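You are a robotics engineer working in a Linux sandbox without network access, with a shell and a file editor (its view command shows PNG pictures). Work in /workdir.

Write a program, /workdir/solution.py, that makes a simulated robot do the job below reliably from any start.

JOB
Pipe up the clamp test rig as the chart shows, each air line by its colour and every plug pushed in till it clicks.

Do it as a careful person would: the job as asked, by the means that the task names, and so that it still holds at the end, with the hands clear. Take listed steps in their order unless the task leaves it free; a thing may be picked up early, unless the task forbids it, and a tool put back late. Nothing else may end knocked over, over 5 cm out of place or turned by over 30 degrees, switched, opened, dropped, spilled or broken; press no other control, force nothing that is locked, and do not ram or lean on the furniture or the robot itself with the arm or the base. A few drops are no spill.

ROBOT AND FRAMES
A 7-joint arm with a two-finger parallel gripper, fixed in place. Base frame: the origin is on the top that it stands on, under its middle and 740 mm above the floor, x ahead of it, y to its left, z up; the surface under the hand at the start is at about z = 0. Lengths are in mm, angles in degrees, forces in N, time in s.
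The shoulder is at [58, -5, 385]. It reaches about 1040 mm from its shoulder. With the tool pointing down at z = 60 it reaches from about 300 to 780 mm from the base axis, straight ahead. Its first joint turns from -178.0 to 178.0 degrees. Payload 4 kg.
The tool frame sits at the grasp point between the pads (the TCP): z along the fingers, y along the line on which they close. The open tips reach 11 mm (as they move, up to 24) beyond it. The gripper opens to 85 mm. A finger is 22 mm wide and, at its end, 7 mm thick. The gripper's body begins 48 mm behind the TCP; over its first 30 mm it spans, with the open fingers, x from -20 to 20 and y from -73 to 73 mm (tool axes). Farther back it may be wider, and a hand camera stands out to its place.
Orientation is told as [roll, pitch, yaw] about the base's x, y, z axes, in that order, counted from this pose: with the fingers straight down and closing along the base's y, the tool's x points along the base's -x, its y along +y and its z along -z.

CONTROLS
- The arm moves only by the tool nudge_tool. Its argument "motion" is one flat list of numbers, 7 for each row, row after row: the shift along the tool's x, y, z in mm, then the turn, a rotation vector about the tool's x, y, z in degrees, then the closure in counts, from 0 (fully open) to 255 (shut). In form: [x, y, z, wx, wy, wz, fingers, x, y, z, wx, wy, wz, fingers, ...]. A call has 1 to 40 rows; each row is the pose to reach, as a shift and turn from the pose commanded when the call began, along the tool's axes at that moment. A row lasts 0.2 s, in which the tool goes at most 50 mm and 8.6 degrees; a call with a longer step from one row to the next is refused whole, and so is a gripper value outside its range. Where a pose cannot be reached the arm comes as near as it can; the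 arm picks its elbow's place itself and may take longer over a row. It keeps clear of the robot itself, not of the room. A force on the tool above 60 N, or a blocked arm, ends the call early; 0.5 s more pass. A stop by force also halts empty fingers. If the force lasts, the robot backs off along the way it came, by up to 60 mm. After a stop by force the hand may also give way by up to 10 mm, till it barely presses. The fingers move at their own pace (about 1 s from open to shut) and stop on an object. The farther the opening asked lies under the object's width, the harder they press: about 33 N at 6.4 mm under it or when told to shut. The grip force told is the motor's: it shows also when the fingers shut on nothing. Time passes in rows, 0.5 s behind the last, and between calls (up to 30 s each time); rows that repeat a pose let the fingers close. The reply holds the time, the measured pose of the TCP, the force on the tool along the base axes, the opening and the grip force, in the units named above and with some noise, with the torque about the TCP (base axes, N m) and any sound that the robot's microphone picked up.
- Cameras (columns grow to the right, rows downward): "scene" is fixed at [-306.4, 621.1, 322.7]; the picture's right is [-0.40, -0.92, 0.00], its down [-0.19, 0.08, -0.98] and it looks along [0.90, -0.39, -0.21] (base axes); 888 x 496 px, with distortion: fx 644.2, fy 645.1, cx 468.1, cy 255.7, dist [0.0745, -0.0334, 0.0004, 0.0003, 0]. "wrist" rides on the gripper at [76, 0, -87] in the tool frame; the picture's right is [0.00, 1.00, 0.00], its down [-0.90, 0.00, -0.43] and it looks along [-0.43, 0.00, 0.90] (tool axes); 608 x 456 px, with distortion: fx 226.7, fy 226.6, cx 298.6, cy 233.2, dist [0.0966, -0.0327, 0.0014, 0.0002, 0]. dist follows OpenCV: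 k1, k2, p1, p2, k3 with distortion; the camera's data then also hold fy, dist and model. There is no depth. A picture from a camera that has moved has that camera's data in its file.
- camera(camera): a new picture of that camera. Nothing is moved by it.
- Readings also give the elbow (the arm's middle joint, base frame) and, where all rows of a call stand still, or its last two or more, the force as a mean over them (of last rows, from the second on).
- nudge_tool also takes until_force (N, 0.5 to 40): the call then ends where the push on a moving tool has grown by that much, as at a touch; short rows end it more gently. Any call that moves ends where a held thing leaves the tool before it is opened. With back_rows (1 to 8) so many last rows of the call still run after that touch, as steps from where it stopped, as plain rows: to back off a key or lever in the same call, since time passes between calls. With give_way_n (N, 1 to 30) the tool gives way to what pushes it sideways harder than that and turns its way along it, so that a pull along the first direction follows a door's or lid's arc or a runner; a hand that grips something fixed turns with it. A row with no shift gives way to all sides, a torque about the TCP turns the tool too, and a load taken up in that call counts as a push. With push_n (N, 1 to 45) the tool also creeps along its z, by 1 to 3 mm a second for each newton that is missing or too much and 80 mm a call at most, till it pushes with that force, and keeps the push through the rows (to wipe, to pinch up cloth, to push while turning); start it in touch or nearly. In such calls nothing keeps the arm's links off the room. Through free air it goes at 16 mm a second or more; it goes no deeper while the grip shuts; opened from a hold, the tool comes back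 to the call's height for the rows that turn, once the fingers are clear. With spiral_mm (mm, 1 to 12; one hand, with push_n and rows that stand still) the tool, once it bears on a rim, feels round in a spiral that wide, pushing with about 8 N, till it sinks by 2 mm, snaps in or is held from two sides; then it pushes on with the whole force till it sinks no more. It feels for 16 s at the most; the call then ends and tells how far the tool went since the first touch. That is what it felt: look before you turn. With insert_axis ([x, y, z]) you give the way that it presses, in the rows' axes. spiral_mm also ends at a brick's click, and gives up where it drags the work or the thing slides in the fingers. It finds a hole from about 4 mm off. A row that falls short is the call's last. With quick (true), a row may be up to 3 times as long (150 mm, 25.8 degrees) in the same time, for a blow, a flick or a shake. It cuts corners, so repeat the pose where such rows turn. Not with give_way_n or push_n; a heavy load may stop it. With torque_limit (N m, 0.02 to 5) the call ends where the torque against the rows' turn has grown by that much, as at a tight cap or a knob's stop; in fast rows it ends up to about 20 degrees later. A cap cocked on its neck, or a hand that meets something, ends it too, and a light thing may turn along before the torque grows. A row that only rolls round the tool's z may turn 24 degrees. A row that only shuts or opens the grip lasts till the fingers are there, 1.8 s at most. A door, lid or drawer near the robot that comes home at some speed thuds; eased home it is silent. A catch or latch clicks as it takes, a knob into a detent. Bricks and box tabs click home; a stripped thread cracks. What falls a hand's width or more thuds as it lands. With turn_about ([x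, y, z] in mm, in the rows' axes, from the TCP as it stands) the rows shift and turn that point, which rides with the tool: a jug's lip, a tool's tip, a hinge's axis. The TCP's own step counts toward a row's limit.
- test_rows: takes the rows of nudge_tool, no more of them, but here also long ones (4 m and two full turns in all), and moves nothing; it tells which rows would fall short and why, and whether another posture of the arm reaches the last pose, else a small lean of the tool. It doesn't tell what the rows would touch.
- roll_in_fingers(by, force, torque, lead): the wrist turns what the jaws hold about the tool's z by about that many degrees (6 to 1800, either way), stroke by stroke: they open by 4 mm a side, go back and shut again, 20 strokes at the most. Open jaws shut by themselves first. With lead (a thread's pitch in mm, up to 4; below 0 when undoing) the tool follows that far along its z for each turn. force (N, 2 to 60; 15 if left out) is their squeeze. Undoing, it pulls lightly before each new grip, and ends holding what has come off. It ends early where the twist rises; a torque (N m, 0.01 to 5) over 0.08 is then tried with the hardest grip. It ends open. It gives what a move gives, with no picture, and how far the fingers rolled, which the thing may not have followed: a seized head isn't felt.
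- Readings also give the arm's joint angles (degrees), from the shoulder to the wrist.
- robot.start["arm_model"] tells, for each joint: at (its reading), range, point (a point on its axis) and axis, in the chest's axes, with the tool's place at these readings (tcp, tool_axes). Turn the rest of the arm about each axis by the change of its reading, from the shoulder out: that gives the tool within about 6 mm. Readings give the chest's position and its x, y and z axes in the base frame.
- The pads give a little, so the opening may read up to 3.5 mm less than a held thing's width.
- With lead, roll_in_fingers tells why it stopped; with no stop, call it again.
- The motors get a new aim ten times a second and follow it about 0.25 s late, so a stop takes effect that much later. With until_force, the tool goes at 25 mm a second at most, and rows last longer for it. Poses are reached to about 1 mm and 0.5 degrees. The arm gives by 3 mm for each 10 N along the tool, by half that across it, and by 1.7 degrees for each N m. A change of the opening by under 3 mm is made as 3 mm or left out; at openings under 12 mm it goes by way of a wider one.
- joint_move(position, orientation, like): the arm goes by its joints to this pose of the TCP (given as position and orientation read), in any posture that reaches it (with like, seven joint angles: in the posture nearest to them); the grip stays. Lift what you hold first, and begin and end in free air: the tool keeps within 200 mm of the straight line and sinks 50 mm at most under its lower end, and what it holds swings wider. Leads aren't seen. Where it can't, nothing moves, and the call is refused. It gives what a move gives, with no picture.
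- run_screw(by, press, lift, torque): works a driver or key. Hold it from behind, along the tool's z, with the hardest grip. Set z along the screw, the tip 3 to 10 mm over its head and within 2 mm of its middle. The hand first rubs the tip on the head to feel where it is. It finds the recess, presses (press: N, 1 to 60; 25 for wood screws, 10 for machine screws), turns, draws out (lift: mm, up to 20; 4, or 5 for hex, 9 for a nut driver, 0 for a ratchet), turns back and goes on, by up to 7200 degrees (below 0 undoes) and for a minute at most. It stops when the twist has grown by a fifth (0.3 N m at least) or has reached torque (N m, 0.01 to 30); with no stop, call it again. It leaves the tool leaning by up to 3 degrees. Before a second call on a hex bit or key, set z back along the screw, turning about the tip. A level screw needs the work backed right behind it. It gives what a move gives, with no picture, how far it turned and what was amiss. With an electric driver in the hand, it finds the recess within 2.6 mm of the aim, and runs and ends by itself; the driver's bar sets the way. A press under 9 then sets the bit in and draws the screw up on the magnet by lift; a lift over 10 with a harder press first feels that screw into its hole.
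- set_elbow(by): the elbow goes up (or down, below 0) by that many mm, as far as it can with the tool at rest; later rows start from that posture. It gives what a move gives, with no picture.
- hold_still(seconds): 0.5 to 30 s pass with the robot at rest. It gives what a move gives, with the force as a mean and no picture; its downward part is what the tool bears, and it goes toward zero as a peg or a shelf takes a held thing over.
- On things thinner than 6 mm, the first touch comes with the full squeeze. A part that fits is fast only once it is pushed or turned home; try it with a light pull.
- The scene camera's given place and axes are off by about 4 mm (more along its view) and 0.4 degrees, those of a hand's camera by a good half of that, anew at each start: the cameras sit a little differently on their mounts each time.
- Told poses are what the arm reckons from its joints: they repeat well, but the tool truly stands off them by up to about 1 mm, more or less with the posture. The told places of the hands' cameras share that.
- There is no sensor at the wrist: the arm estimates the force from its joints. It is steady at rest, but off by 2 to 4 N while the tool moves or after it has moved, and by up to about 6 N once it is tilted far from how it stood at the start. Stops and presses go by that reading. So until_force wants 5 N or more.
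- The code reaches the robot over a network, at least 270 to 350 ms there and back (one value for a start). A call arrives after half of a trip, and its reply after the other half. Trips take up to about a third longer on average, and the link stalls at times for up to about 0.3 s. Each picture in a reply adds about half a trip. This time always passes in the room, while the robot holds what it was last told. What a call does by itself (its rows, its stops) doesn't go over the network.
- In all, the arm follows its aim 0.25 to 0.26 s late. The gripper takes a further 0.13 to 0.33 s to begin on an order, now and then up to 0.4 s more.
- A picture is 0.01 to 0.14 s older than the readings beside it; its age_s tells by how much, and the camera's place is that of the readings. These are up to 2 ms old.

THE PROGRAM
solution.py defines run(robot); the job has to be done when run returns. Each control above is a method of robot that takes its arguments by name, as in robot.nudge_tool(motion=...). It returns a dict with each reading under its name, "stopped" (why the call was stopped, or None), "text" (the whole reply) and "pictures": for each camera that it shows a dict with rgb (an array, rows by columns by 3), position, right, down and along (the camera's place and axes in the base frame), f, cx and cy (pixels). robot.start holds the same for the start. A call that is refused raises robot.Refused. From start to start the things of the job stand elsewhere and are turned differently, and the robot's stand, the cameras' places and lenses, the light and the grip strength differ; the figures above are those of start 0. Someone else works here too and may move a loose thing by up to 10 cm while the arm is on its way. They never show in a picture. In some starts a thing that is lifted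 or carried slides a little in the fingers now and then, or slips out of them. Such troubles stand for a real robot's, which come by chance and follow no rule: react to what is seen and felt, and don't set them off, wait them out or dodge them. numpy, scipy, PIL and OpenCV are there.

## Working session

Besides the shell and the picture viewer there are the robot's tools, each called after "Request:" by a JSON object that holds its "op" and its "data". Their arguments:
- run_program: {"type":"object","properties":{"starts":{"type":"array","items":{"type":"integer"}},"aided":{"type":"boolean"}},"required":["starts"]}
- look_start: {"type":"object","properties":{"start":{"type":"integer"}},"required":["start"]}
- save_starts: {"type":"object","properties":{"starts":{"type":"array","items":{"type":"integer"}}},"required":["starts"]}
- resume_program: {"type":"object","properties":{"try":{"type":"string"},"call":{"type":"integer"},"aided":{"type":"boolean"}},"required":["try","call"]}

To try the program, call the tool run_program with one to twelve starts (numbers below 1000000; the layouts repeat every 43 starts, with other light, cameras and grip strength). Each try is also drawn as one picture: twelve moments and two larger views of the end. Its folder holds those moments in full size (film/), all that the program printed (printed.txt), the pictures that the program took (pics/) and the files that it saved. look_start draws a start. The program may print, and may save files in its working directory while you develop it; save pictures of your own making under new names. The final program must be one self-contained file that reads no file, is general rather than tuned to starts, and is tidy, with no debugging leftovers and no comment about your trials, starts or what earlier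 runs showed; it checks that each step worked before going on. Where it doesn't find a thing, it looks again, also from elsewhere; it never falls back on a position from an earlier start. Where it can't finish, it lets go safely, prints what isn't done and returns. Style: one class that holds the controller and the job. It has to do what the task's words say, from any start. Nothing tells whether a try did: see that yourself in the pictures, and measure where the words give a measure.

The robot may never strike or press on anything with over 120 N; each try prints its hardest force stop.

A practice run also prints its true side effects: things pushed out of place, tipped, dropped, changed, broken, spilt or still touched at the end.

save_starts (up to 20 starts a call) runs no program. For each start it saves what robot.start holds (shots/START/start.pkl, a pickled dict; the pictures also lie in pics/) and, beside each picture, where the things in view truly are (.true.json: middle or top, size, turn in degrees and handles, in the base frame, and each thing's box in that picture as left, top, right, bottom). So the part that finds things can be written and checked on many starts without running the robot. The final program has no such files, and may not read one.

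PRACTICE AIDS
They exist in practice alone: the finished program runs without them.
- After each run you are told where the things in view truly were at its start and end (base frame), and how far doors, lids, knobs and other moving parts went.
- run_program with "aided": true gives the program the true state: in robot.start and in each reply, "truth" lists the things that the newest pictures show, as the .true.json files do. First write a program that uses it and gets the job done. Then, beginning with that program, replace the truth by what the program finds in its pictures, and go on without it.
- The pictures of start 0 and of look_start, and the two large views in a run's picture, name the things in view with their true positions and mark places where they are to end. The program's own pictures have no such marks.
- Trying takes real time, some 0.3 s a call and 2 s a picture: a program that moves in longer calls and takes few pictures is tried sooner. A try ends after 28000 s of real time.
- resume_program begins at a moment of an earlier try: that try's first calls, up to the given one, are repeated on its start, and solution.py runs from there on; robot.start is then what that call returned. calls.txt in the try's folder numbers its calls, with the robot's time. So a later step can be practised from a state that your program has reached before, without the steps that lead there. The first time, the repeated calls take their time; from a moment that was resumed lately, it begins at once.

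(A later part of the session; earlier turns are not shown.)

```bash
cd /workdir; wc core.py dev.py; cat core.py
```

```text
  975  6173 50018 core.py
  106   849  7271 dev.py
 1081  7022 57289 total
"""Pipes up the clamp test rig: reads the chart, finds the air lines and clicks each plug into its port.

The job is planned in the rig's frame: u runs along the rig towards the robot's side, n out of the rig's
face and z up. A hand pose is [u, n, z, heading, lean, roll]: the heading is the way that a held plug
points, with the hand camera behind it; lean swings the fingers forwards and roll to the side.
"""
from itertools import permutations
from types import SimpleNamespace

import cv2
import numpy as np
from scipy import interpolate, ndimage, optimize, sparse, spatial
from scipy.spatial.transform import Rotation

UP = np.array([0.0, 0.0, 1.0])
OUT, RAISE = np.eye(6)[1:3]

# The rig, seen from the front.
PORT_NAMES = ['OUT', 'P', 'A', 'B', 'CLAMP', 'FREE']
PORT_PLACES = np.array([0.0, 150.3, 195.3, 240.3, 317.5, 413.5])
PORT_HEIGHT = 45.0
SOCKET_FRONT = 1.8
RIG_BOXES = np.array([[[-64, -90, -50], [477, 1, 8]], [[-30, -60, 0], [77, 2, 80]], [[-20, -45, 0], [20, -6, 103]],
                      [[128, -60, 0], [445, 2, 80]], [[165, -30, 0], [225, -6, 96]]], float)
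BENCH_EDGE = 255.0

# The air lines. Hues are (green, warm) against the bench.
HUES = {'blue': (-0.14, -0.95), 'red': (-0.50, 1.0), 'yellow': (0.33, 1.33)}
PLUG_LYING, HOSE_LYING = 8.0, 3.5
PLUG_TIP, PLUG_SEATED = 32.0, 18.0
SLEEVE_ENDS = np.array([-13.8, 14.0])
LOOKS_SEATED = 23.0
USUAL_LENGTH = 370.0
CELL = 2.0

# Lanes along the rig as (least, best, greatest) n. A plan gives its own cost and a lane for each loose line,
# in the order in which they will be plugged, such that each plug will lie clear when its turn comes.
INNER, MIDDLE, OUTER = (58, 76, 88), (105, 120, 135), (197, 212, 230)
LANE_PLANS = [(0, MIDDLE, INNER, OUTER), (0, MIDDLE, OUTER, INNER),
              (0.5, (160, 175, 215), MIDDLE, INNER), (1.5, (160, 175, 215), INNER, MIDDLE),
              (2, INNER, (168, 180, 190), (212, 222, 232)), (2, INNER, (212, 222, 232), (168, 180, 190)),
              (0, (55, 95, 140), OUTER), (0, (105, 150, 235), INNER),
              (0, (50, 205, 238))]
LAST_LANE_START = 260.0

# The robot.
SHOULDER = np.array([60.0, 0.0, 385.0])
TOOL_LENGTH, FINGERTIPS = 310.0, 23.8
STAND_BOX = np.array([[[-95, -140, 0], [130, 220, 100]]], float)
MAST_BEARING = 124.0
HAND = np.array([(x * thick + back, y * wide, FINGERTIPS - above) for x in (-1, 0, 1) for y in (-1, 0, 1)
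                 for above, wide, thick, back in [(0, 18, 11, 0), (30, 25, 14, 0), (50, 43, 18, 0), (64, 50, 19, 0),
                                                  (78, 57, 20, 0), (96, 64, 22, 0), (104, 25, 25, -80)]])
SHUT = 255
TILTS = sorted(((lean, roll) for lean in (0, -12, 12, -22, 22) for roll in (0, -10, 10, -17, 17, -24, 24)),
               key=lambda tilt: abs(tilt[0]) + 1.5 * abs(tilt[1]))
ROLLS = [tilt for tilt in TILTS if not tilt[0]]
LEANS = [tilt for tilt in TILTS if not tilt[1]]
CARRY_HEIGHT = 62.0
LIFT = (CARRY_HEIGHT - PLUG_LYING) * RAISE
HELD = (0, 17)
FACING, ALONG, BACK = 270.0, 360.0, 185.0
TRIES_PER_LINE, COMBING_TRIES = 32, 18


def unit(heading):
    """Level unit vector(s) for heading(s) in degrees."""
    angle = np.radians(heading)
    return np.stack([np.cos(angle), np.sin(angle), np.zeros_like(angle)], -1)


def heading_of(vector, near=0.0):
    """Heading of a vector in degrees, within half a turn of `near`."""
    heading = np.degrees(np.arctan2(vector[..., 1], vector[..., 0]))
    return near + (heading - near + 180) % 360 - 180


def tool_axes(pose):
    """The ways that a held plug and the fingers point at a hand pose."""
    lean, roll = np.radians(pose[4:6])
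    ahead = unit(pose[3]) * np.cos(lean) + UP * np.sin(lean)
    down = unit(pose[3]) * np.sin(lean) - UP * np.cos(lean)
    return ahead, down * np.cos(roll) + unit(pose[3] + 90) * np.sin(roll)


def hand_pose(point, heading, tilt, held=(0, 0)):
    """The hand pose that brings a point, held so far ahead of and below the TCP, to `point`."""
    pose = np.r_[point, heading, tilt].astype(float)
    pose[:3] -= np.array(held[:2]) @ tool_axes(pose)
    return pose


def closure_for(opening):
    return round((85.3 - opening) / 0.337)


def box_gap(points, boxes):
    """The least distance between points and boxes; below zero inside."""
    return np.maximum(boxes[:, 0] - points[:, None], points[:, None] - boxes[:, 1]).max(-1).min()


def strip_gap(points, middle, heading, behind, ahead, half_width):
    """The least distance, seen from above, between points and a strip that runs along a heading."""
    along, across = ((points - middle) @ unit(np.array([heading, heading + 90])).T).T
    return np.max([-behind - along, along - ahead, np.abs(across) - half_width], 0).min(initial=100)


def view_of(picture, fix=(0, 0, 0, 0, 0, 0)):
    """A picture with its camera, shifted and turned on its mount by `fix`."""
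    axes = np.array([picture['right'], picture['down'], picture['along']], float)
    return SimpleNamespace(
        rgb=np.asarray(picture['rgb']),
        place=np.array(picture['position'], float) + np.array(fix[:3]) @ axes,
        axes=Rotation.from_rotvec(fix[3:], degrees=True).as_matrix() @ axes,
        focal=np.array([picture['f'], picture.get('fy', picture['f'])]),
        centre=np.array([picture['cx'], picture['cy']]),
        dist=np.array(picture.get('dist', np.zeros(5)), float))


def project(view, points):
    """Pixels of points; far outside the picture for points that the camera cannot see."""
    seen = (np.asarray(points, float) - view.place) @ view.axes.T
    depth = np.maximum(seen[..., 2], 1e-3)
    x, y = seen[..., 0] / depth, seen[..., 1] / depth
    r2 = x * x + y * y
    k1, k2, p1, p2, k3 = view.dist
    gain = 1 + r2 * (k1 + r2 * (k2 + r2 * k3))
    bent = np.stack([x * gain + 2 * p1 * x * y + p2 * (r2 + 2 * x * x),
                     y * gain + p1 * (r2 + 2 * y * y) + 2 * p2 * x * y], -1)
    return np.where((r2 < 2.6)[..., None], bent * view.focal + view.centre, -1e4)


def sample(view, image, points):
    """What an image of the view holds at a two-dimensional array of points."""
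    return cv2.remap(image, project(view, points).astype(np.float32), None, cv2.INTER_LINEAR)


def chroma(rgb):
    """Lightness, greenness and warmth of each pixel; the last two do not change in shade."""
    red, green, blue = np.moveaxis(np.log(rgb.astype(np.float32) + 8), -1, 0)
    return np.stack([(red + green + blue) / 3, green - (red + blue) / 2, red - blue], -1)


def rig_pattern():
    """Points (s, n, z) on and around the rig, with weights for how green and how light they look."""
    groups = [(np.arange(-60, 480, 25), [14], 0, 1.6, 0), ([-85, 495], [-20, 0], 0, 1, 0),
              ([-50, -38, 42, 60, 80, 100, 118, 278, 450, 465], [-6], 8, -1, -1.5),
              (np.arange(-55, 470, 35), [0], 4, -0.5, -1),
              ([-15, 15, 140, 172, 218, 250, 317, 413], [0], 24, -1, 0.5), ([172, 218], [0], 45, -1, 1),
              ([145, 195, 245, 317, 413], [-12], 78, -1, 2), ([355, 375], [-12], 66, 0, 2),
              ([0], [-26], 95, -1, -3)]
    pattern = np.array([(s, n, z, green, light) for along, out, z, green, light in groups
                        for s in along for n in out], float)
    pattern[:, 3:] -= pattern[:, 3:].mean(0)
    return pattern


def guess_rig(view, cell=5):
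    """The likeliest place (x, y, heading) of the rig's middle in a picture; or None."""
    light, green, warm = cv2.split(chroma(cv2.GaussianBlur(view.rgb, (0, 0), 0.8)))
    green, warm = green - np.percentile(green, 15), warm - np.median(warm)
    bench = (green > 0.1) & (green < 0.35) & (np.abs(warm) < 0.5)
    if not bench.any():
        return None
    features = np.dstack([np.clip((green - 0.05) / 0.08, 0, 1) * (np.abs(warm) < 0.7),
                          np.clip((light - np.median(light[bench])) / 0.45, -1, 1)]).astype(np.float32)
    pattern, steps, pad = rig_pattern(), np.arange(-1200.0, 1200, cell), 300 // cell + 1
    ground = np.dstack([*np.meshgrid(steps, steps), np.zeros((len(steps), len(steps)))])
    layers = {z: cv2.split(sample(view, features, ground + z * UP)) for z in set(pattern[:, 2])}
    size, found = len(steps) - 2 * pad, []
    for heading in np.arange(0, 360, 2.5):
        score = np.zeros((size, size), np.float32)
        for s, n, z, *weights in pattern:
            offset = (s - PORT_PLACES[-1] / 2) * unit(heading) + n * unit(heading - 90)
            i, j = np.round(offset[:2] / cell).astype(int) + pad
            for layer, weight in zip(layers[z], weights):
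                cv2.scaleAdd(layer[j:j + size, i:i + size], weight, score, score)
        j, i = np.unravel_index(score.argmax(), score.shape)
        found.append((score[j, i], np.array([steps[i + pad], steps[j + pad], heading])))
    return max(found, key=lambda item: item[0])[1]


def sockets_of(rig):
    """The middles of the six sockets in the base frame, for rig place(s) (x, y, heading)."""
    rig = np.asarray(rig, float)[..., None, :]
    middle = np.concatenate([rig[..., :2], np.full_like(rig[..., :1], PORT_HEIGHT)], -1)
    return middle + (PORT_PLACES - PORT_PLACES[-1] / 2)[:, None] * unit(rig[..., 2])


def find_sockets(view, rig, slack, cell=0.5):
    """Finds the row of sockets within `slack` mm of a rig place: {port: pixel} for those in sight."""
    x, y = np.meshgrid(*[np.arange(-11, 11.1, cell)] * 2)
    flats = np.max([np.abs(x * np.cos(a) + y * np.sin(a)) for a in np.radians([0, 60, 120])], 0)
    socket = np.select([np.hypot(x, y) < 3.9, (flats > 5.7) & (flats < 8)], [0.2, 0.55], 1.0)
    socket = cv2.GaussianBlur(socket.astype(np.float32), (0, 0), 0.6 / cell)
    first, along, out = sockets_of(rig)[0], unit(rig[2]), unit(rig[2] - 90)
    margin = np.array([slack + 20, 2 * slack + 20])
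    s, z = np.meshgrid(np.arange(-margin[0], PORT_PLACES[-1] + margin[0], cell), np.arange(-margin[1], margin[1], cell))
    face = sample(view, view.rgb.mean(-1, dtype=np.float32), first + s[..., None] * along + z[..., None] * UP)
    match = cv2.matchTemplate(face, socket, cv2.TM_CCOEFF_NORMED)
    corner = 11 - margin

    shifts = np.arange(-slack, slack + 1, 2.0)
    trials = rig + np.stack(np.meshgrid(shifts, shifts, shifts[::2] / 6), -1).reshape(-1, 3)
    rays = sockets_of(trials) - view.place
    hits = view.place + rays * ((first - view.place) @ out / (rays @ out))[..., None] - first
    cells = (np.stack([hits @ along, hits @ UP], -1) - corner) / cell
    near = ndimage.maximum_filter(match, 7)
    score = ndimage.map_coordinates(near, [cells[..., 1], cells[..., 0]], order=0).clip(0.3).sum(1)

    found = {}
    for port, (i, j) in enumerate(np.round(cells[score.argmax()]).astype(int)):
        patch = match[max(j - 8, 0):j + 9, max(i - 8, 0):i + 9]
        if patch.shape == (17, 17) and patch.max() > 0.72:
            dj, di = ndimage.center_of_mass((patch - patch.max() + 0.1).clip(0))
            s, z = corner + cell * np.array([i - 8 + di, j - 8 + dj])
            found[port] = project(view, first + s * along + z * UP)
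    return found


def fit_rig(sightings, rig):
    """The rig's place and the hand camera's error on its mount that explain the sockets seen."""
    def misses(values):
        sockets = sockets_of(values[:3])
        seen = [project(view_of(picture, values[3:]), sockets[port]) - pixel
                for picture, found in sightings for port, pixel in found.items()]
        return np.concatenate([*seen, values[3:] * 0.3 / np.array([2, 2, 5, 0.3, 0.3, 0.3])])

    fit = optimize.least_squares(misses, np.r_[rig, np.zeros(6)], loss='soft_l1', f_scale=0.5)
    return fit.x[:3], fit.x[3:], np.median(np.abs(fit.fun[:-6]))


def colour_masks(rgb, ground):
    """For each line's colour, how much of each pixel has it (0 to 1); `ground` is the background's own hue."""
    hues = np.array(list(HUES.values()))
    sizes = np.linalg.norm(hues, axis=1)
    along = (chroma(rgb)[..., 1:] - ground) @ (hues.T / sizes)
    shares = np.clip((along / sizes - 0.1) / 0.7, 0, 1) * (along == along.max(-1, keepdims=True))
    return {colour: shares[..., k].astype(np.float32) for k, colour in enumerate(HUES)}


def read_chart(view):
    """Which two ports each colour joins, from the order of the upright strokes on the chart; or None."""
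    u, up = np.meshgrid(np.arange(-340.0, 700, CELL), np.arange(-70.0, 300, CELL))
    rgb = sample(view, view.rgb, np.dstack([u, -215 - 0.5 * up, 0.87 * up]))
    light, green, warm = cv2.split(chroma(rgb))
    paper = (light > np.percentile(light, 90) - 0.6) & (green < view.bench[0] - 0.07) & (abs(warm - view.bench[1]) < 0.4)
    if not paper.any():
        return None
    white = paper & (light >= np.percentile(light[paper], 70))
    layers = colour_masks(rgb, np.median([green[white], warm[white]], axis=1))
    paper = ndimage.median_filter(paper & (sum(layers.values()) < 0.15), 5)
    ends = []
    for colour, layer in layers.items():
        parts, _ = ndimage.label((layer > 0.2) & np.roll(paper, 7, 1) & np.roll(paper, -7, 1), np.ones((3, 3)))
        strokes = np.isin(parts, [k for k, (rows, _) in enumerate(ndimage.find_objects(parts), 1)
                                  if rows.stop - rows.start > 10])
        if strokes.sum() < 40:
            return None
        ends += [(place, colour) for place in np.percentile(u[strokes], [6, 94])]
    ends.sort()
    if np.diff([place for place, _ in ends]).min() < 16:
        return None
    return {colour: [port for port, end in enumerate(ends) if end[1] == colour] for colour in HUES}


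def plug_match(view, colour, middles, aheads):
    """How well the picture shows a sleeve of this colour at each of these middles and directions (-1 to 1)."""
    t, y = [grid.ravel() for grid in np.meshgrid(np.arange(-29.0, 18, 2), np.arange(-11.25, 12, 1.5))]
    radius = np.interp(t, [-17, -10], [3, 7.5])
    wanted = (np.tanh(radius - np.abs(y)) + 1) * (np.tanh(10 - t) + 1)
    tops = view.place - middles
    tops = tops - aheads * (tops * aheads).sum(-1, keepdims=True)
    tops /= np.linalg.norm(tops, axis=-1, keepdims=True)
    skin = np.column_stack([t, y, np.sqrt(np.maximum(radius ** 2 - y ** 2, 0))])
    seen = sample(view, view.masks[colour], middles[:, None] + skin @ np.stack([aheads, np.cross(aheads, tops), tops], 1))
    seen = seen - seen.mean(1, keepdims=True)
    return seen @ (wanted - wanted.mean()) / (wanted.std() * len(t) * (seen.std(1) + 0.02))


def search(score, start, reach):
    """Maximises a score of three values on ever finer grids; gives the values and their score."""
    best = np.array(start, float)
    grid = np.stack(np.meshgrid(*[np.linspace(-1, 1, 7)] * 3), -1).reshape(-1, 3)
    for scale in (1, 0.4, 0.16, 0.06):
        trials = best + grid * reach * scale
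        scores = score(trials)
        best = trials[scores.argmax()]
    return best, scores.max()


def fit_plug(view, colour, point, heading):
    """The plug that lies on the bench about here: its sleeve's middle and its heading; or None."""
    def score(trials):
< truncated lines 299-690 >
....closure = closure_for(grip.opening)
        down = np.r_[tool_axes(grip.pose)[1], 0, 0, 0]
        self.move(grip.pose - 105 * down, grip.pose - 22 * down)
        self.settle(grip.pose - 22 * down)
        self.go(grip.pose, step=5, until_force=10)
        short = self.pose[2] - grip.pose[2]
        if short > (3 if grip.behind else 8):
            raise RuntimeError('the fingers came down on something')
        width = self.fingers(SHUT)
        if not (2 < width < 11 if grip.behind else 11 < width < 21):
            raise RuntimeError('the fingers did not close on the line')
        grip.square = grip.square and short < 3 and width > 14.8
        if grip.square:
            grip.held = (0, (grip.point - self.pose[:3]) @ down[:3])
        self.misses.clear()

    def carry(self, *poses, step=25):
        """Moves what the fingers hold and makes sure that they still hold it."""
        width = self.reading['gripper_width']
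        self.move(*poses, step=step)
        if self.reading['gripper_width'] < width - 3:
            raise RuntimeError('the line slipped out of the fingers')

    def lay(self, grip, spot, heading):
        """Puts the held line down so that its plug lies at this spot."""
        here = self.pose
        if abs(here[5]) > 5 and here[1] < 70:
            here[1:3] = 90, here[2] + 1
            self.carry(here, step=15)
            if abs(here[5]) > 12:
                self.let_go()
                return
        here[2] = max(here[2], (grip.pose + LIFT)[2] if grip.point[2] < PORT_HEIGHT else 0)
        point = spot - grip.behind * unit(heading)
        middle = self.inwards(point)
        heading = np.clip(heading_of(unit(heading + grip.flipped), here[3]), middle - 158, middle + 158)
        pose = self.easiest(np.r_[point[:2], PLUG_LYING], heading, grip.held)
        lean, roll = np.radians(np.abs(pose[4:]))
        pose[2] = FINGERTIPS * np.cos(lean) * np.cos(roll) + 20 * np.sin(roll) + 14 * np.sin(lean) + 2
        self.carry(here, step=15)
        self.carry(*self.detour(here, pose + LIFT), pose + 16 * RAISE)
        self.go(pose, step=5, until_force=10)
        self.let_go()

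    def let_go(self):
        """Eases any load off the hand, opens the fingers a little and lifts them clear."""
        self.go(self.pose)
        self.fingers(min(self.closure, closure_for(27)))
        here = self.pose
        if here[2] < 135:
            here[1] += np.clip(PLUG_SEATED + 4 - here[1], 0, 8)
            self.go(here, here - (140 - here[2]) * np.r_[tool_axes(here)[1], 0, 0, 0], step=25)

    def give_up_hold(self):
        """After a mishap: lowers to the bench whatever the fingers still hold, and lets go."""
        self.aim, here = self.measured(), self.pose
        if self.closure == SHUT and self.reading['gripper_width'] > 2 and here[2] > FINGERTIPS + 12:
            here[1] = np.clip(here[1], 75, BENCH_EDGE - 40)
            self.go(here, np.r_[here[:2], FINGERTIPS + 4, here[3:]], step=5, until_force=12)
        self.let_go()

    # Plugging in

    def plug_in(self, grip, colour, port, forwards):
        """Carries the held plug round to a port and pushes it in; tells whether it went in."""
        u, held = self.ports[port], grip.held
        turns = [(70, 100, 45), (15, 62, 15)] if forwards else [(-5, 78, -70), (-5, 58, -35)]
        bends = [self.easiest([u + du, n, CARRY_HEIGHT], FACING + turn, held, ROLLS) for du, n, turn in turns]
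        tilt = self.easiest([u, PLUG_TIP, PORT_HEIGHT], FACING, held, ROLLS)[4:]
        touch = hand_pose([u, PLUG_TIP, PORT_HEIGHT], FACING, tilt, held)
        way = self.detour(*bends, touch + 16 * OUT + (CARRY_HEIGHT - PORT_HEIGHT) * RAISE)

        lifted = self.pose + LIFT
        self.carry(lifted, step=15)
        self.carry(*self.detour(lifted, bends[0]), *way, touch + 10 * OUT, step=20)
        slid = sleeve_ends(self.look(), colour, self.pose, held) - SLEEVE_ENDS
        if np.abs(slid).max() < 6.5:
            touch += slid.mean() * OUT
            self.move(touch + 6 * OUT)
            self.settle(touch + 6 * OUT)
            if self.enter(touch[1]):
                self.push_home(port, 24)
                self.let_go()
                return True
        self.go(self.pose)
        self.move(*way[::-1], bends[0], step=15)
        if not forwards:
            self.draw_in(held)
        return False

    def draw_in(self, held):
        """Pulls the held line taut along the rig, which brings its free end back from the edge of the bench."""
        here = self.pose
        poses = [self.easiest([here[0] - pull, 78, CARRY_HEIGHT + 15], here[3], held) for pull in range(160, -1, -20)]
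        self.carry(*self.detour(here, min(poses, key=self.hindrance)), step=20)

    def enter(self, touch):
        """Feels the held plug's tip into the socket ahead, which it meets at this n; tells whether it is in."""
        self.snapped = False
        self.go(self.to_pose(*self.aim) - (6 + PLUG_TIP - PLUG_SEATED) * OUT, step=3, until_force=9)
        if self.snapped or self.pose[1] < touch - 3:
            return True
        self.go(self.pose + 2 * OUT)
        self.go(self.to_pose(*self.aim), hold=2, push_n=25, spiral_mm=6, insert_axis=[-1, 0, 0])
        self.aim = self.measured()
        return self.snapped or self.pose[1] < touch - 3

    def push_home(self, port, force):
        """Pushes the held plug on into its port and listens for the click."""
        if not self.snapped:
            self.go(self.to_pose(*self.aim) - 25 * OUT, step=4, until_force=force)
        self.go(self.pose)
        if self.snapped:
            self.clicked.add(port)

    def press_again(self, port):
        """Grips a plug that sits in its port without a click and pushes it home; gives the grip if it came out instead."""
        point = np.array([self.ports[port], self.sitting[port] - 1.5, PORT_HEIGHT])
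        grip = SimpleNamespace(pose=self.easiest(point, FACING, HELD, ROLLS), point=point, heading=FACING,
                               held=HELD, behind=0, opening=26, flipped=0, square=False)
        self.closure = closure_for(grip.opening)
        self.travel(grip.pose - 105 * np.r_[tool_axes(grip.pose)[1], 0, 0, 0])
        self.grasp(grip)
        self.snapped = False
        self.push_home(port, 32)
        if self.sitting[port] < LOOKS_SEATED:
            self.clicked.add(port)
        if port in self.clicked or self.go(self.pose + 40 * OUT, step=4, until_force=18):
            self.let_go()
            return None
        return grip

    # Sorting the lines on the bench

    def survey(self):
        """Finds the lines from above, each told from its plugged or else its far end, and checks the ports."""
        for point in ([280, 90, 335], [380, 130, 335], [150, 130, 335]):
            self.closure = closure_for(27)
            self.travel(self.easiest(point, FACING))
            view = self.look()
            lines = find_lines(view)
            if len(lines) == len(HUES):
                break
        for colour, line in lines.items():
            for port in self.piping[colour]:
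                self.sitting[port] = plug_in_port(view, colour, self.ports[port])
                gone = np.linalg.norm(line.body[:, :2] - [self.ports[port], 10], axis=1).min() > 55
                if gone or (self.sitting[port] or 0) > LOOKS_SEATED:
                    self.clicked.discard(port)
            plugged = self.clicked & set(self.piping[colour])
            ends = np.array(ends_of(line))
            if all(line.plugs) and not plugged:
                self.lengths[colour] = max(self.lengths.get(colour, 0), np.linalg.norm(ends[1] - ends[0]))
            line.hidden = max(0, self.lengths.get(colour, USUAL_LENGTH) + 30 - len(line.path) * CELL)
            if np.argmin(np.linalg.norm(ends - [self.ports[min(plugged)], 0, 0], axis=1) if plugged else ends[:, 0]):
                lines[colour] = turned(line)
        return lines

    def lane_moves(self, line, colour, lane):
        """Where a loose line would lie in a lane, and the moves (end, spot, heading) that bring it there."""
        least, n, greatest = lane
        first, length = self.piping[colour][0], self.lengths.get(colour, USUAL_LENGTH)
        start = max([self.ports[first] + 15] + [self.ports[b] + 45 for a, b in self.piping.values() if a < first])
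        while start < LAST_LANE_START and self.overreach(hand_pose([start - 25, n, PLUG_LYING], FACING, (0, 0), HELD)):
            start += 10
        start = min(start, LAST_LANE_START)
        (far, near), moves = ends_of(line), []
        if not least < near[1] < greatest or far[0] < start - 30:
            near = np.array([np.clip(far[0], start, LAST_LANE_START) + length, n, PLUG_LYING])
            moves.append((1, near, ALONG))
        spot = np.array([min(near[0] - length - 4, LAST_LANE_START), n, PLUG_LYING])
        beside_others = np.interp(170, line.path[:, 0], line.path[:, 1]) if far[0] < 170 else far[1]
        if far[0] > spot[0] + 60:
            moves.insert(0, (0, spot, BACK))
        elif not least < beside_others < greatest:
            moves.append((0, spot, BACK))
        return np.linspace(spot - [PLUG_TIP, 0, 0], spot + [length + PLUG_TIP, 0, 0], 60), moves

    def comb(self, lines):
        """Makes the next move that sorts the loose lines into lanes, the upper ones first; tells whether one was due."""
        loose = [colour for colour in self.piping if colour in lines and not self.clicked & set(self.piping[colour])]
        options = []
        for cost, *lanes in (plan for plan in LANE_PLANS if len(plan) == len(loose) + 1):
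            places, moves = {}, {}
            for colour, lane in zip(loose, lanes):
                places[colour], moves[colour] = self.lane_moves(lines[colour], colour, lane)
                for end, spot, heading in moves[colour]:
                    pose = self.easiest(spot, heading, HELD)
                    cost += 1 + abs(spot[1] - ends_of(lines[colour])[end][1]) / 200
                    cost += self.hindrance(pose) + abs(pose[5]) / 24
            for order in permutations(colour for colour in loose if moves[colour]):
                options.append((cost + tangling(lines, places, order), order and (order[0], *moves[order[0]][0])))
        move = min(options, key=lambda option: option[0])[1]
        if move:
            colour, end, spot, heading = move
            self.lay(self.take(lines, colour, end), spot, heading)
        return bool(move)

    def rest_place(self, lines, colour, grip):
        """A spot and heading where the plug that is next can be laid down, clear of the rest, for a square grip."""
        length, others = self.lengths.get(colour, USUAL_LENGTH), bodies(lines, colour)
        plugged = self.clicked & set(self.piping[colour])
        if plugged:
            start = np.array([self.ports[min(plugged)], 10, PLUG_LYING])
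            side = np.array([1 if min(plugged) == self.piping[colour][0] else -1, 1, 1])
            spots = [(2 * abs(angle - 26) + abs(slack - 55) / 2, start + side * (length - slack) * unit(angle),
                      heading_of(side * unit(angle - 34), FACING))
                     for angle in range(16, 34, 2) for slack in (40, 55, 70)]
        else:
            far = self.pose[:3] + grip.behind * unit(grip.heading)
            span = ends_of(lines[colour])[1] - far
            near = far + span * min(1, length / np.linalg.norm(span))
            spots = [(0.3 * abs(n - min(near[1], 170)) + slack * max(n, near[1]) / 150,
                      np.array([near[0] + slack - 4 - np.sqrt(length ** 2 - (n - near[1]) ** 2), n, PLUG_LYING]), BACK)
                     for n in range(75, 216, 10) for slack in (0, 25, 50, 75)]

        def total(item):
            cost, spot, heading = item
            cost += 8 * max(0, 32 - strip_gap(others, spot, heading, 30, PLUG_TIP, 0))
            cost += 6 * max(0, 10 - strip_gap(others, spot, heading, 110, 0, 0))
            return cost + 10 * self.hindrance(hand_pose(spot, heading, (0, 0), HELD))

        return min(spots, key=total)[1:]

    # The job

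    def find_piping(self):
        """Reads the chart till two views agree; the lines and ports farther from the robot come first."""
        self.move([205, 90, 335, FACING, 0, 0])
        self.look()
        readings = []
        for u, n, z, lean in ((205, -20, 340, 35), (260, 0, 320, 40), (150, -40, 360, 30), (110, 0, 320, 40),
                              (230, -50, 340, 30), (205, 40, 300, 45)):
            self.move([u, n, z, FACING, lean, 0])
            piping = read_chart(self.look())
            if piping and piping in readings:
                self.piping = dict(sorted(piping.items(), key=lambda item: item[1]))
                return
            readings.append(piping)
        raise RuntimeError('the chart could not be read')

    def step(self, lines, colour, may_comb):
        """Does the next thing for a line: sorts the loose lines, frees a plug, plugs it in or pushes it home."""
        if colour not in lines:
            raise RuntimeError(f'the {colour} line was not found')
        open_ports = [port for port in self.piping[colour] if port not in self.clicked]
        sitting = [port for port in open_ports if self.sitting[port]]
        loose = len(open_ports) == 2
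        if sitting:
            grip = self.press_again(sitting[0])
            if not grip:
                return
        elif loose and may_comb and self.comb(lines):
            return
        else:
            grip = self.take(lines, colour, 0 if loose else 1)
            if grip.square and self.plug_in(grip, colour, open_ports[0], open_ports[0] == self.piping[colour][1]):
                return
        self.lay(grip, *self.rest_place(lines, colour, grip))

    def pipe_up(self):
        """Works through the lines, with a new look before each step and after the last."""
        tries = dict.fromkeys(self.piping, 0)
        for _ in range(len(tries) * TRIES_PER_LINE + 5):
            try:
                lines = self.survey()
                due = [colour for colour, ports in self.piping.items()
                       if not self.clicked >= set(ports) and tries[colour] < TRIES_PER_LINE]
                if not due:
                    return
                tries[due[0]] += 1
                self.step(lines, due[0], tries[due[0]] <= COMBING_TRIES)
            except (RuntimeError, self.robot.Refused) as trouble:
                print(f'Trying again: {trouble}.')
                self.give_up_hold()

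    def work(self):
        try:
            self.find_rig()
            self.find_piping()
            self.pipe_up()
        except (RuntimeError, self.robot.Refused) as trouble:
            print(f'Stopped: {trouble}.')
            self.give_up_hold()
        undone = [name for port, name in enumerate(self.names) if port not in self.clicked]
        print(f'Not done: no plug has clicked into {", ".join(undone)}.' if undone else 'All six plugs have clicked in.')


def run(robot):
    Piper(robot).work()
```

```bash
cd /workdir; cat dev.py; cat lg.sh; ls; ls runs | tail -30
```

```text
import traceback
ABORT = True
LOG = open('log.txt', 'w')
def F(x, d=0): return '(' + ' '.join('%.*f' % (d, v) for v in np.ravel(x)) + ')'
class Dev(Piper):
    aborted = set(); sheets = []; truth = None; mast = 999; tag = ''; worst = 0
    def log(self, *a): LOG.write('%4.0f ' % self.reading['time'] + ' '.join(str(x) for x in a) + '\n'); LOG.flush()
    def picture(self, camera='wrist'):
        r = self.robot.camera(camera=camera); self.truth = r.get('truth'); return r['pictures'][camera]
    def look(self):
        self.view = super().look()
        if getattr(self, 'inhand', None):
            colour, held = self.inhand; pose = self.pose; ahead, down = tool_axes(pose); t = ''
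            near = sorted(self.true_plugs(colour), key=lambda x: np.linalg.norm(x[0] - pose[:3]))
            if near:
                d = near[0][0] - pose[:3]; t = 'true %s tilt %s dh %.0f' % (F([d @ ahead - 8, d @ down - held[1], d @ np.cross(ahead, down)], 1), near[0][2], (near[0][1] - pose[3] + 90) % 180 - 90)
            self.log('  in_hand', F(sleeve_ends(self.view, colour, pose, held) - SLEEVE_ENDS, 1), t, 'w', self.reading['gripper_width'])
        return self.view
    def true_plugs(self, colour):
        out = []
        for x in self.truth or []:
            if x['name'] == colour + ' air plug':
                out.append((self.axes @ (np.array(x['centre']) - self.origin), heading_of(self.axes @ unit(x['yaw'] + 90.0)), x['tilt'], x))
        return out
    def go(self, *poses, **kw):
        st = super().go(*poses, **kw); r = self.reading
        place, turn = self.measured(); w = place - 310 * turn[:, 2]; e = np.array(r['elbow'])
        pts = np.vstack([np.linspace(SHOULDER, e, 20), np.linspace(e, w, 20), np.linspace(w, place, 10)])
        m = np.linalg.norm(pts[:, :2] - [-55, 170], axis=1).min(); self.mast = min(self.mast, m)
        f = np.linalg.norm(r['ft_force'])
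        if m < 95: self.log('   MAST', round(m), F(self.pose), F(r['joint angles']))
        if self.tag == 'push' or st or r.get('heard') or f > 9:
            self.log('   go', F(poses[-1], 1), {k: v for k, v in kw.items() if k in ('until_force', 'push_n')} or '', '->', F(self.pose, 1), 'F', F(self.axes @ r['ft_force']), 'w', r['gripper_width'], r.get('heard') or '', (st or '')[:70])
        return st
    def move(self, *poses, **kw):
        try: super().move(*poses, **kw)
        except RuntimeError as e:
            self.log('   MOVE FAILED', F(poses[-1]), '->', F(self.pose), F(self.reading['joint angles']), str(e)[:60]); raise
    def raise_elbow(self):
        r = self.reading; p = self.pose; super().raise_elbow()
        if r is not self.reading: self.log('   go ELBOW', F(r['joint angles']), '->', F(self.reading['joint angles']), 'dt %.1f' % (self.reading['time'] - r['time']), 'dpose', F(self.pose - p, 1), (self.reading['stopped'] or '')[:60])
    def find_piping(self):
        super().find_piping()
        self.log('RIG', dict(fix=self.fix.tolist(), O=self.origin.tolist(), A=self.axes.tolist(), bench=self.bench.tolist()))
        self.log('PIPING', self.piping, 'shoulder', F(self.shoulder))
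    def survey(self):
        lines = super().survey()
        self.log('SURVEY#%d' % len(self.sheets), ' | '.join(c[0] + ''.join('<' + o[0] for o in l.under) + ' ' + ' '.join(F([*p.middle[:2], p.heading % 360]) if p else 'x' + F(e[:2]) for p, e in zip(l.plugs, l.path[[0, -1]])) for c, l in lines.items()), {k: float(v) for k, v in self.sitting.items() if v})
        sc = 2.0; u, n = np.meshgrid(np.arange(-200., 760, sc), np.arange(-60., 310, sc))
        im = sample(self.view, self.view.rgb, np.dstack([u, n, 0 * u + 5])); im = np.clip(im * (150 / np.median(im[..., 1])), 0, 255).astype(np.uint8)
        P = lambda p: (int(round((p[0] + 200) / sc)), int(round((p[1] + 60) / sc)))
        for c, l in lines.items():
            for p, e in zip(l.plugs, l.path[[0, -1]]):
                if p: cv2.circle(im, P(p.middle), 1, (0, 0, 0), -1)
                else: cv2.circle(im, P(e), 5, (255, 0, 255), 1)
        cv2.putText(im, '%d t%d' % (len(self.sheets), self.reading['time']), (3, 178), 0, 0.5, (255, 255, 0), 1)
        self.sheets.append(im); ims = self.sheets + [im * 0] * (-len(self.sheets) % 4)
        cv2.imwrite('sheet.png', np.vstack([np.hstack(ims[i:i + 4]) for i in range(0, len(ims), 4)])[..., ::-1])
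        return lines
    def take(self, lines, colour, end):
        self.colour = colour
        g = super().take(lines, colour, end)
        self.log(' take', colour, end, F(g.pose), 'behind %.0f open %d flip %d' % (g.behind, g.opening, g.flipped), 'square' if g.square else 'ROUGH', 'held', F(g.held, 1), 'w', self.reading['gripper_width'], 'J', F(self.reading['joint angles']))
        self.held = g.held
        return g
    def lay(self, grip, spot, heading):
        self.log(' lay', F(spot[:2]), '%.0f' % heading); super().lay(grip, spot, heading)
    def plug_in(self, grip, colour, port, forwards):
        self.inhand = (colour, grip.held)
        bad = ABORT and port not in self.aborted; self.aborted.add(port)
        if bad: SLEEVE_ENDS[:] += 20
        try: r = super().plug_in(grip, colour, port, forwards)
        finally:
            self.inhand = None; self.tag = ''
            if bad: SLEEVE_ENDS[:] -= 20
        self.log(' PLUG', colour, port, r, 'CLICK' if port in self.clicked else 'NOCLICK'); return r
    def enter(self, touch):
        self.tag = 'push'; return super().enter(touch)
    def push_home(self, port, force):
        self.tag = 'push'
        try: super().push_home(port, force)
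        finally: self.tag = ''
    def press_again(self, port):
        r = super().press_again(port); self.log(' AGAIN', port, port in self.clicked); return r
    def step(self, lines, colour, may_comb):
        if self.robot.start['time'] > 5 and colour not in RESUME['only']: raise KeyError('enough')
        try: super().step(lines, colour, may_comb)
        except RuntimeError as e: self.log(' TROUBLE', e); raise

def run(robot):
    p = Dev(robot)
    try:
        if robot.start['time'] > 5:
            p.fix, p.bench = np.array(RESUME['fix']), np.array(RESUME['bench']); O, A = np.array(RESUME['O']), np.array(RESUME['A'])
            mid = O + A[0] * PORT_PLACES[-1] / 2 + A[1] * SOCKET_FRONT
            p.set_rig(np.r_[mid[:2], heading_of(A[1]) + 90]); p.piping = RESUME['piping']; p.clicked = set(RESUME['clicked']); p.lengths = RESUME.get('lengths', {})
            p.pipe_up()
        else: p.work()
    except Exception:
        p.log('CRASH', traceback.format_exc()); print('CRASH')
    p.log('END', len(p.clicked), 'mast %.0f' % p.mast, p.reading.get('stops so far'))
    p.picture()
    for c in HUES: p.log('TRUE', c, [(F(x[0], 1), round(float(x[1])), x[2]) for x in p.true_plugs(c)])
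RESUME = {'fix': [0.6873885775003897, 0.09209601176834825, 1.1581229546837557, 0.201956079653154, -0.3091288939966701, -0.06172213853193668], 'O': [625.0666630553775, -272.2228548463961, 0.0], 'A': [[-0.7090896209138037, 0.7051183656041857, 0.0], [0.7051183656041858, 0.7090896209138036, 0.0], [0.0, 0.0, 1.0]], 'bench': [0.1483912467956543, 0.06280088424682617], 'piping': {'blue': [0, 1], 'red': [2, 4], 'yellow': [3, 5]}, 'clicked': [0], 'lengths': {'blue': 355, 'red': 357, 'yellow': 386}, 'only': ['blue']}
#!/bin/sh
grep -v -e '   go' -e RIG -e in_hand runs/$1/log.txt | sed -e 's/ J (.*//' -e 's/ held ([^)]*)//' -e 's/ flip 0//' -e 's/behind 0 //' -e 's/open 28 //' -e 's/SURVEY//' -e 's/ {.*//' | awk '/ take /{t=$0; sub(/^ *[0-9]+ +/,"",t); printf "        %s", t; next} / lay /{t=$0; sub(/^ *[0-9]+ +/,"",t); print " -> " t; next} {print}' | cut -c1-170
ba0.py
base.py
coarse.py
core.py
core_v1.py
core_v2.py
dev.py
dev1.py
ih.py
inhand.py
lay.py
lg.sh
mont.py
pics
rigs.pkl
runs
sheet.py
shots
solution.py
start0
t1.py
t2.py
t3.py
t4.py
t5.py
tc.py
tch.py
tch2.py
tv.py
view
vis.py
014_start57
014_start61
015_start52
015_start54
015_start55
015_start58
015_start59
015_start62
015_start63
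015_start64
015_start65
015_start66
015_start68
015_start69
016_start100
016_start103
016_start110
016_start54
016_start70
016_start71
016_start88
016_start91
017_start103
017_start104
017_start110
017_start115
017_start68
017_start88
017_start89
017_start95
```

```bash
cd /workdir; sed -n 296,500p core.py
```

```text
        return plug_match(view, colour, middles, unit(trials[:, 2]))

    best, match = search(score, [point[0], point[1], heading], [8, 8, 30])
    return SimpleNamespace(middle=np.r_[best[:2], PLUG_LYING], heading=best[2], match=match) if match > 0.7 else None


def plug_in_port(view, colour, u):
    """How far out from the rig's face a plug of this colour seems to sit in the port at u; or None."""
    n, shift = [grid.ravel() for grid in np.meshgrid(np.arange(12.0, 36, 0.25), np.arange(-3.0, 4))]
    match = plug_match(view, colour, np.column_stack([u + shift, n, np.full_like(n, PORT_HEIGHT)]),
                       unit(np.full_like(n, FACING)))
    return n[match.argmax()] if match.max() > 0.7 else None


def sleeve_ends(view, colour, pose, held):
    """How far ahead of the TCP the held sleeve seems to begin and to end."""
    ahead, down = tool_axes(pose)
    t, y = np.meshgrid(np.arange(-35.0, 30, 0.25), np.arange(-6.0, 7))
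    points = pose[:3] + held[1] * down + t[..., None] * ahead + y[..., None] * np.cross(ahead, down)
    share = sample(view, view.masks[colour], points).mean(0)
    return t[0, share >= 0.8 * share.max()][[0, -1]]


def trace(own, others):
    """The cells along the longest run of a colour, which may dip under the other lines; or None."""
    solid = cv2.GaussianBlur(own, (0, 0), 0.8) > 0.45
    parts, count = ndimage.label(solid, np.ones((3, 3)))
    sizes = np.bincount(parts.ravel()) * (np.arange(count + 1) > 0)
    if sizes.max() < 30:
        return None
    solid = sizes[parts] >= 10
    cells = np.argwhere(ndimage.binary_dilation(solid | (others > 0.4), iterations=3))
    cost = (1 / (0.03 + cv2.GaussianBlur(own + 0.15 * others, (0, 0), 1.2)))[tuple(cells.T)]
    pairs = spatial.cKDTree(cells).query_pairs(2.3, output_type='ndarray')
    weights = np.linalg.norm(cells[pairs[:, 0]] - cells[pairs[:, 1]], axis=1) * cost[pairs].mean(1)
    graph = sparse.csr_matrix((weights, pairs.T), (len(cells), len(cells)))
    end = np.argmax(sizes[parts[tuple(cells.T)]])
    for _ in range(2):
        costs, before = sparse.csgraph.dijkstra(graph, False, end, True)
        end = np.argmax(np.where(solid[tuple(cells.T)] & np.isfinite(costs), costs, -1))
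    chain = [end]
    while before[chain[-1]] >= 0:
        chain.append(before[chain[-1]])
    return cells[chain]


def find_lines(view):
    """Each air line in a picture from above: its path in even steps, its lying plugs and the lines on top of it."""
    u, n = np.meshgrid(np.arange(-320.0, 760, CELL), np.arange(-70.0, BENCH_EDGE + 8, CELL))
    ground = np.dstack([u, n, np.full(u.shape, 5.0)])
    free = (n > -16) | (u < -80) | (u > 495)
    layers = {colour: sample(view, mask, ground) * free for colour, mask in view.masks.items()}
    lines = {}
    for colour, own in layers.items():
        cells = trace(own, sum(layers.values()) - own)
        if cells is None:
            continue
        points = ground[tuple(cells.T)]
        arcs = np.r_[0, np.cumsum(np.linalg.norm(np.diff(points, axis=0), axis=1))]
        if arcs[-1] < 40:
            continue
        path = interpolate.interp1d(arcs, points, axis=0)(np.arange(0, arcs[-1], CELL))
        path = ndimage.gaussian_filter1d(path, 2, axis=0, mode='nearest')
        plugs = [fit_plug(view, colour, way[5], heading_of(way[3] - way[18])) for way in (path, path[::-1])]
        metal = [plug.middle + t * unit(plug.heading) + y * unit(plug.heading + 90)
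                 for plug in plugs if plug for t, y in ((14, -7), (14, 7), (20, -4), (20, 4), (26, 0), (PLUG_TIP, 0))]
        shown = {other: sample(view, mask, path[None]) for other, mask in view.masks.items()}
        lines[colour] = SimpleNamespace(
            path=path, plugs=plugs, body=np.vstack([ground[own > 0.5], *metal]), hidden=0,
            under={other for other in shown if (shown[other] > shown[colour] + 0.1).sum() > 1})
    return lines


def turned(line):
    """The same line, told from its other end."""
    return SimpleNamespace(**{**vars(line), 'path': line.path[::-1], 'plugs': line.plugs[::-1]})


def ends_of(line):
    """Where the middles of a line's two plugs are."""
    return [plug.middle if plug else point for plug, point in zip(line.plugs, line.path[[5, -6]])]


def holds_on(line):
    """The places (point, heading, way behind the plug) to grip a line at or near the start of its path."""
    path, plug = line.path, line.plugs[0]
    holds = [(plug.middle, plug.heading, 0)] if plug else []
    for k in range(22 if plug else 6, len(path) - (22 if line.plugs[1] else 6), 3):
        if path[k, 1] < BENCH_EDGE - 12:
            behind = k * CELL - 10 + (0 if plug else line.hidden)
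            holds.append((np.r_[path[k, :2], HOSE_LYING], heading_of(path[k - 5] - path[k + 5]), behind))
    return holds


def bodies(lines, but):
    """The points that the lines of the other colours cover."""
    return np.vstack([line.body for colour, line in lines.items() if colour != but] + [np.zeros((0, 3))])


def tangling(lines, lanes, order):
    """How much the lines would drag on each other if they were moved to their lanes in this order."""
    places, cost = {colour: lines[colour].path[::3] for colour in lanes}, 0
    for k, colour in enumerate(order):
        for other in set(lanes) - {colour}:
            beside = places[other][:, 1].mean()
            cost += 6 * (other in lines[colour].under and other not in order[:k])
            cost += 4 * (other in order[k:] and spatial.distance.cdist(lanes[colour], places[other]).min() < 15)
            cost += 1.5 * ((places[colour][:, 1].mean() > beside) != (lanes[colour][0, 1] > beside))
        places[colour] = lanes[colour]
    return cost


class Piper:
    """Drives the arm and does the job."""

    def __init__(self, robot):
        self.robot = robot
        self.reading = robot.start
        self.closure = 0
        self.fix = np.zeros(6)
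        self.origin, self.axes, self.shoulder = np.zeros(3), np.eye(3), SHOULDER
        self.names, self.ports, self.boxes = PORT_NAMES, PORT_PLACES, RIG_BOXES
        self.aim = self.measured()
        self.bench = None
        self.snapped = False
        self.piping, self.lengths, self.sitting = {}, {}, {}
        self.clicked, self.misses = set(), []

    # Frames

    def set_rig(self, rig):
        """Lays the working frame on the rig, with u running towards the robot's side."""
        sockets, along, out = sockets_of(rig), unit(rig[2]), unit(rig[2] - 90)
        self.names, self.boxes = PORT_NAMES, RIG_BOXES
        if (SHOULDER - sockets.mean(0)) @ along < 0:
            sockets, along, self.names = sockets[::-1], -along, PORT_NAMES[::-1]
            self.boxes = np.sort(RIG_BOXES * [-1, 1, 1] + [PORT_PLACES[-1], 0, 0], axis=1)
        self.axes = np.array([along, out, UP])
        self.origin = sockets[0] - SOCKET_FRONT * out - PORT_HEIGHT * UP
        self.ports = (sockets - self.origin) @ along
        self.shoulder = self.axes @ (SHOULDER - self.origin)

    def measured(self):
        """The tool's place and axes in the base frame, as last read."""
        turn = Rotation.from_euler('xyz', self.reading['orientation'], degrees=True).as_matrix()
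        return np.array(self.reading['position'], float), turn @ np.diag([-1.0, 1.0, -1.0])

    def to_base(self, pose):
        ahead, down = np.array(tool_axes(pose)) @ self.axes
        return self.origin + pose[:3] @ self.axes, np.column_stack([-ahead, np.cross(ahead, down), down])

    def to_pose(self, place, turn):
        """The hand pose of a tool frame, its heading counted as the wrist is now wound."""
        point, ahead, down = self.axes @ (place - self.origin), -self.axes @ turn[:, 0], self.axes @ turn[:, 2]
        joints = self.reading['joint angles']
        wound = (joints[6] + joints[4] * np.cos(np.radians(joints[5]))) * np.linalg.det(self.axes)
        heading = heading_of(ahead, self.inwards(point) + wound)
        return np.r_[point, heading, np.degrees(np.arcsin([ahead[2], down @ unit(heading + 90)]))]

    def inwards(self, point):
        """The heading from a point to the robot: the middle of the wrist's turning range there."""
        return heading_of(self.shoulder - point[:3], FACING)

    @property
    def pose(self):
        return self.to_pose(*self.measured())

    # Moving and looking

    def go(self, *poses, step=40, hold=0, **options):
        """Moves through the poses in straight lines; tells why it stopped, if it did."""
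        way = [self.to_pose(*self.aim)]
        for pose in poses:
            change = np.array(pose, float) - way[-1]
            count = int(max(np.linalg.norm(change[:3]) / step, np.linalg.norm(change[3:]) / 7)) + 1
            way += list(way[-1] + np.outer(np.arange(1, count + 1) / count, change))
        frames = [self.to_base(pose) for pose in way[1:] + way[-1:] * hold]
        for first in range(0, len(frames), 22):
            place, turn = self.aim
            rows = [[*(turn.T @ (to - place)), *Rotation.from_matrix(turn.T @ axes).as_rotvec(degrees=True), self.closure]
                    for to, axes in frames[first:first + 22]]
            self.reading = self.robot.nudge_tool(motion=np.ravel(rows).tolist(), **options)
            self.snapped |= 'snap' in str(self.reading.get('heard'))
            if self.reading['stopped']:
                self.aim = self.measured()
                return self.reading['stopped']
            self.aim = frames[first + len(rows) - 1]
        return None

    def move(self, *poses, step=40):
        """Moves through free air, in short stages near the mast or the base, and checks that the hand has arrived."""
        stops = [k for k, pose in enumerate(poses[:-1], 1)
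                 if self.bearing(pose) > MAST_BEARING - 60 or np.linalg.norm(self.wrist(pose)) < 310]
        for stage in np.split(np.array(poses, float), stops):
            stopped = self.go(*stage, step=step)
            if stopped:
                raise RuntimeError(stopped)
            self.raise_elbow()
        for _ in range(3):
            miss = self.pose - poses[-1]
            if np.linalg.norm(miss[:3]) < 5 and np.linalg.norm(miss[3:]) < 4:
                return
            if np.linalg.norm(miss[:3]) > 30:
                break
            self.go(poses[-1], hold=3)
```

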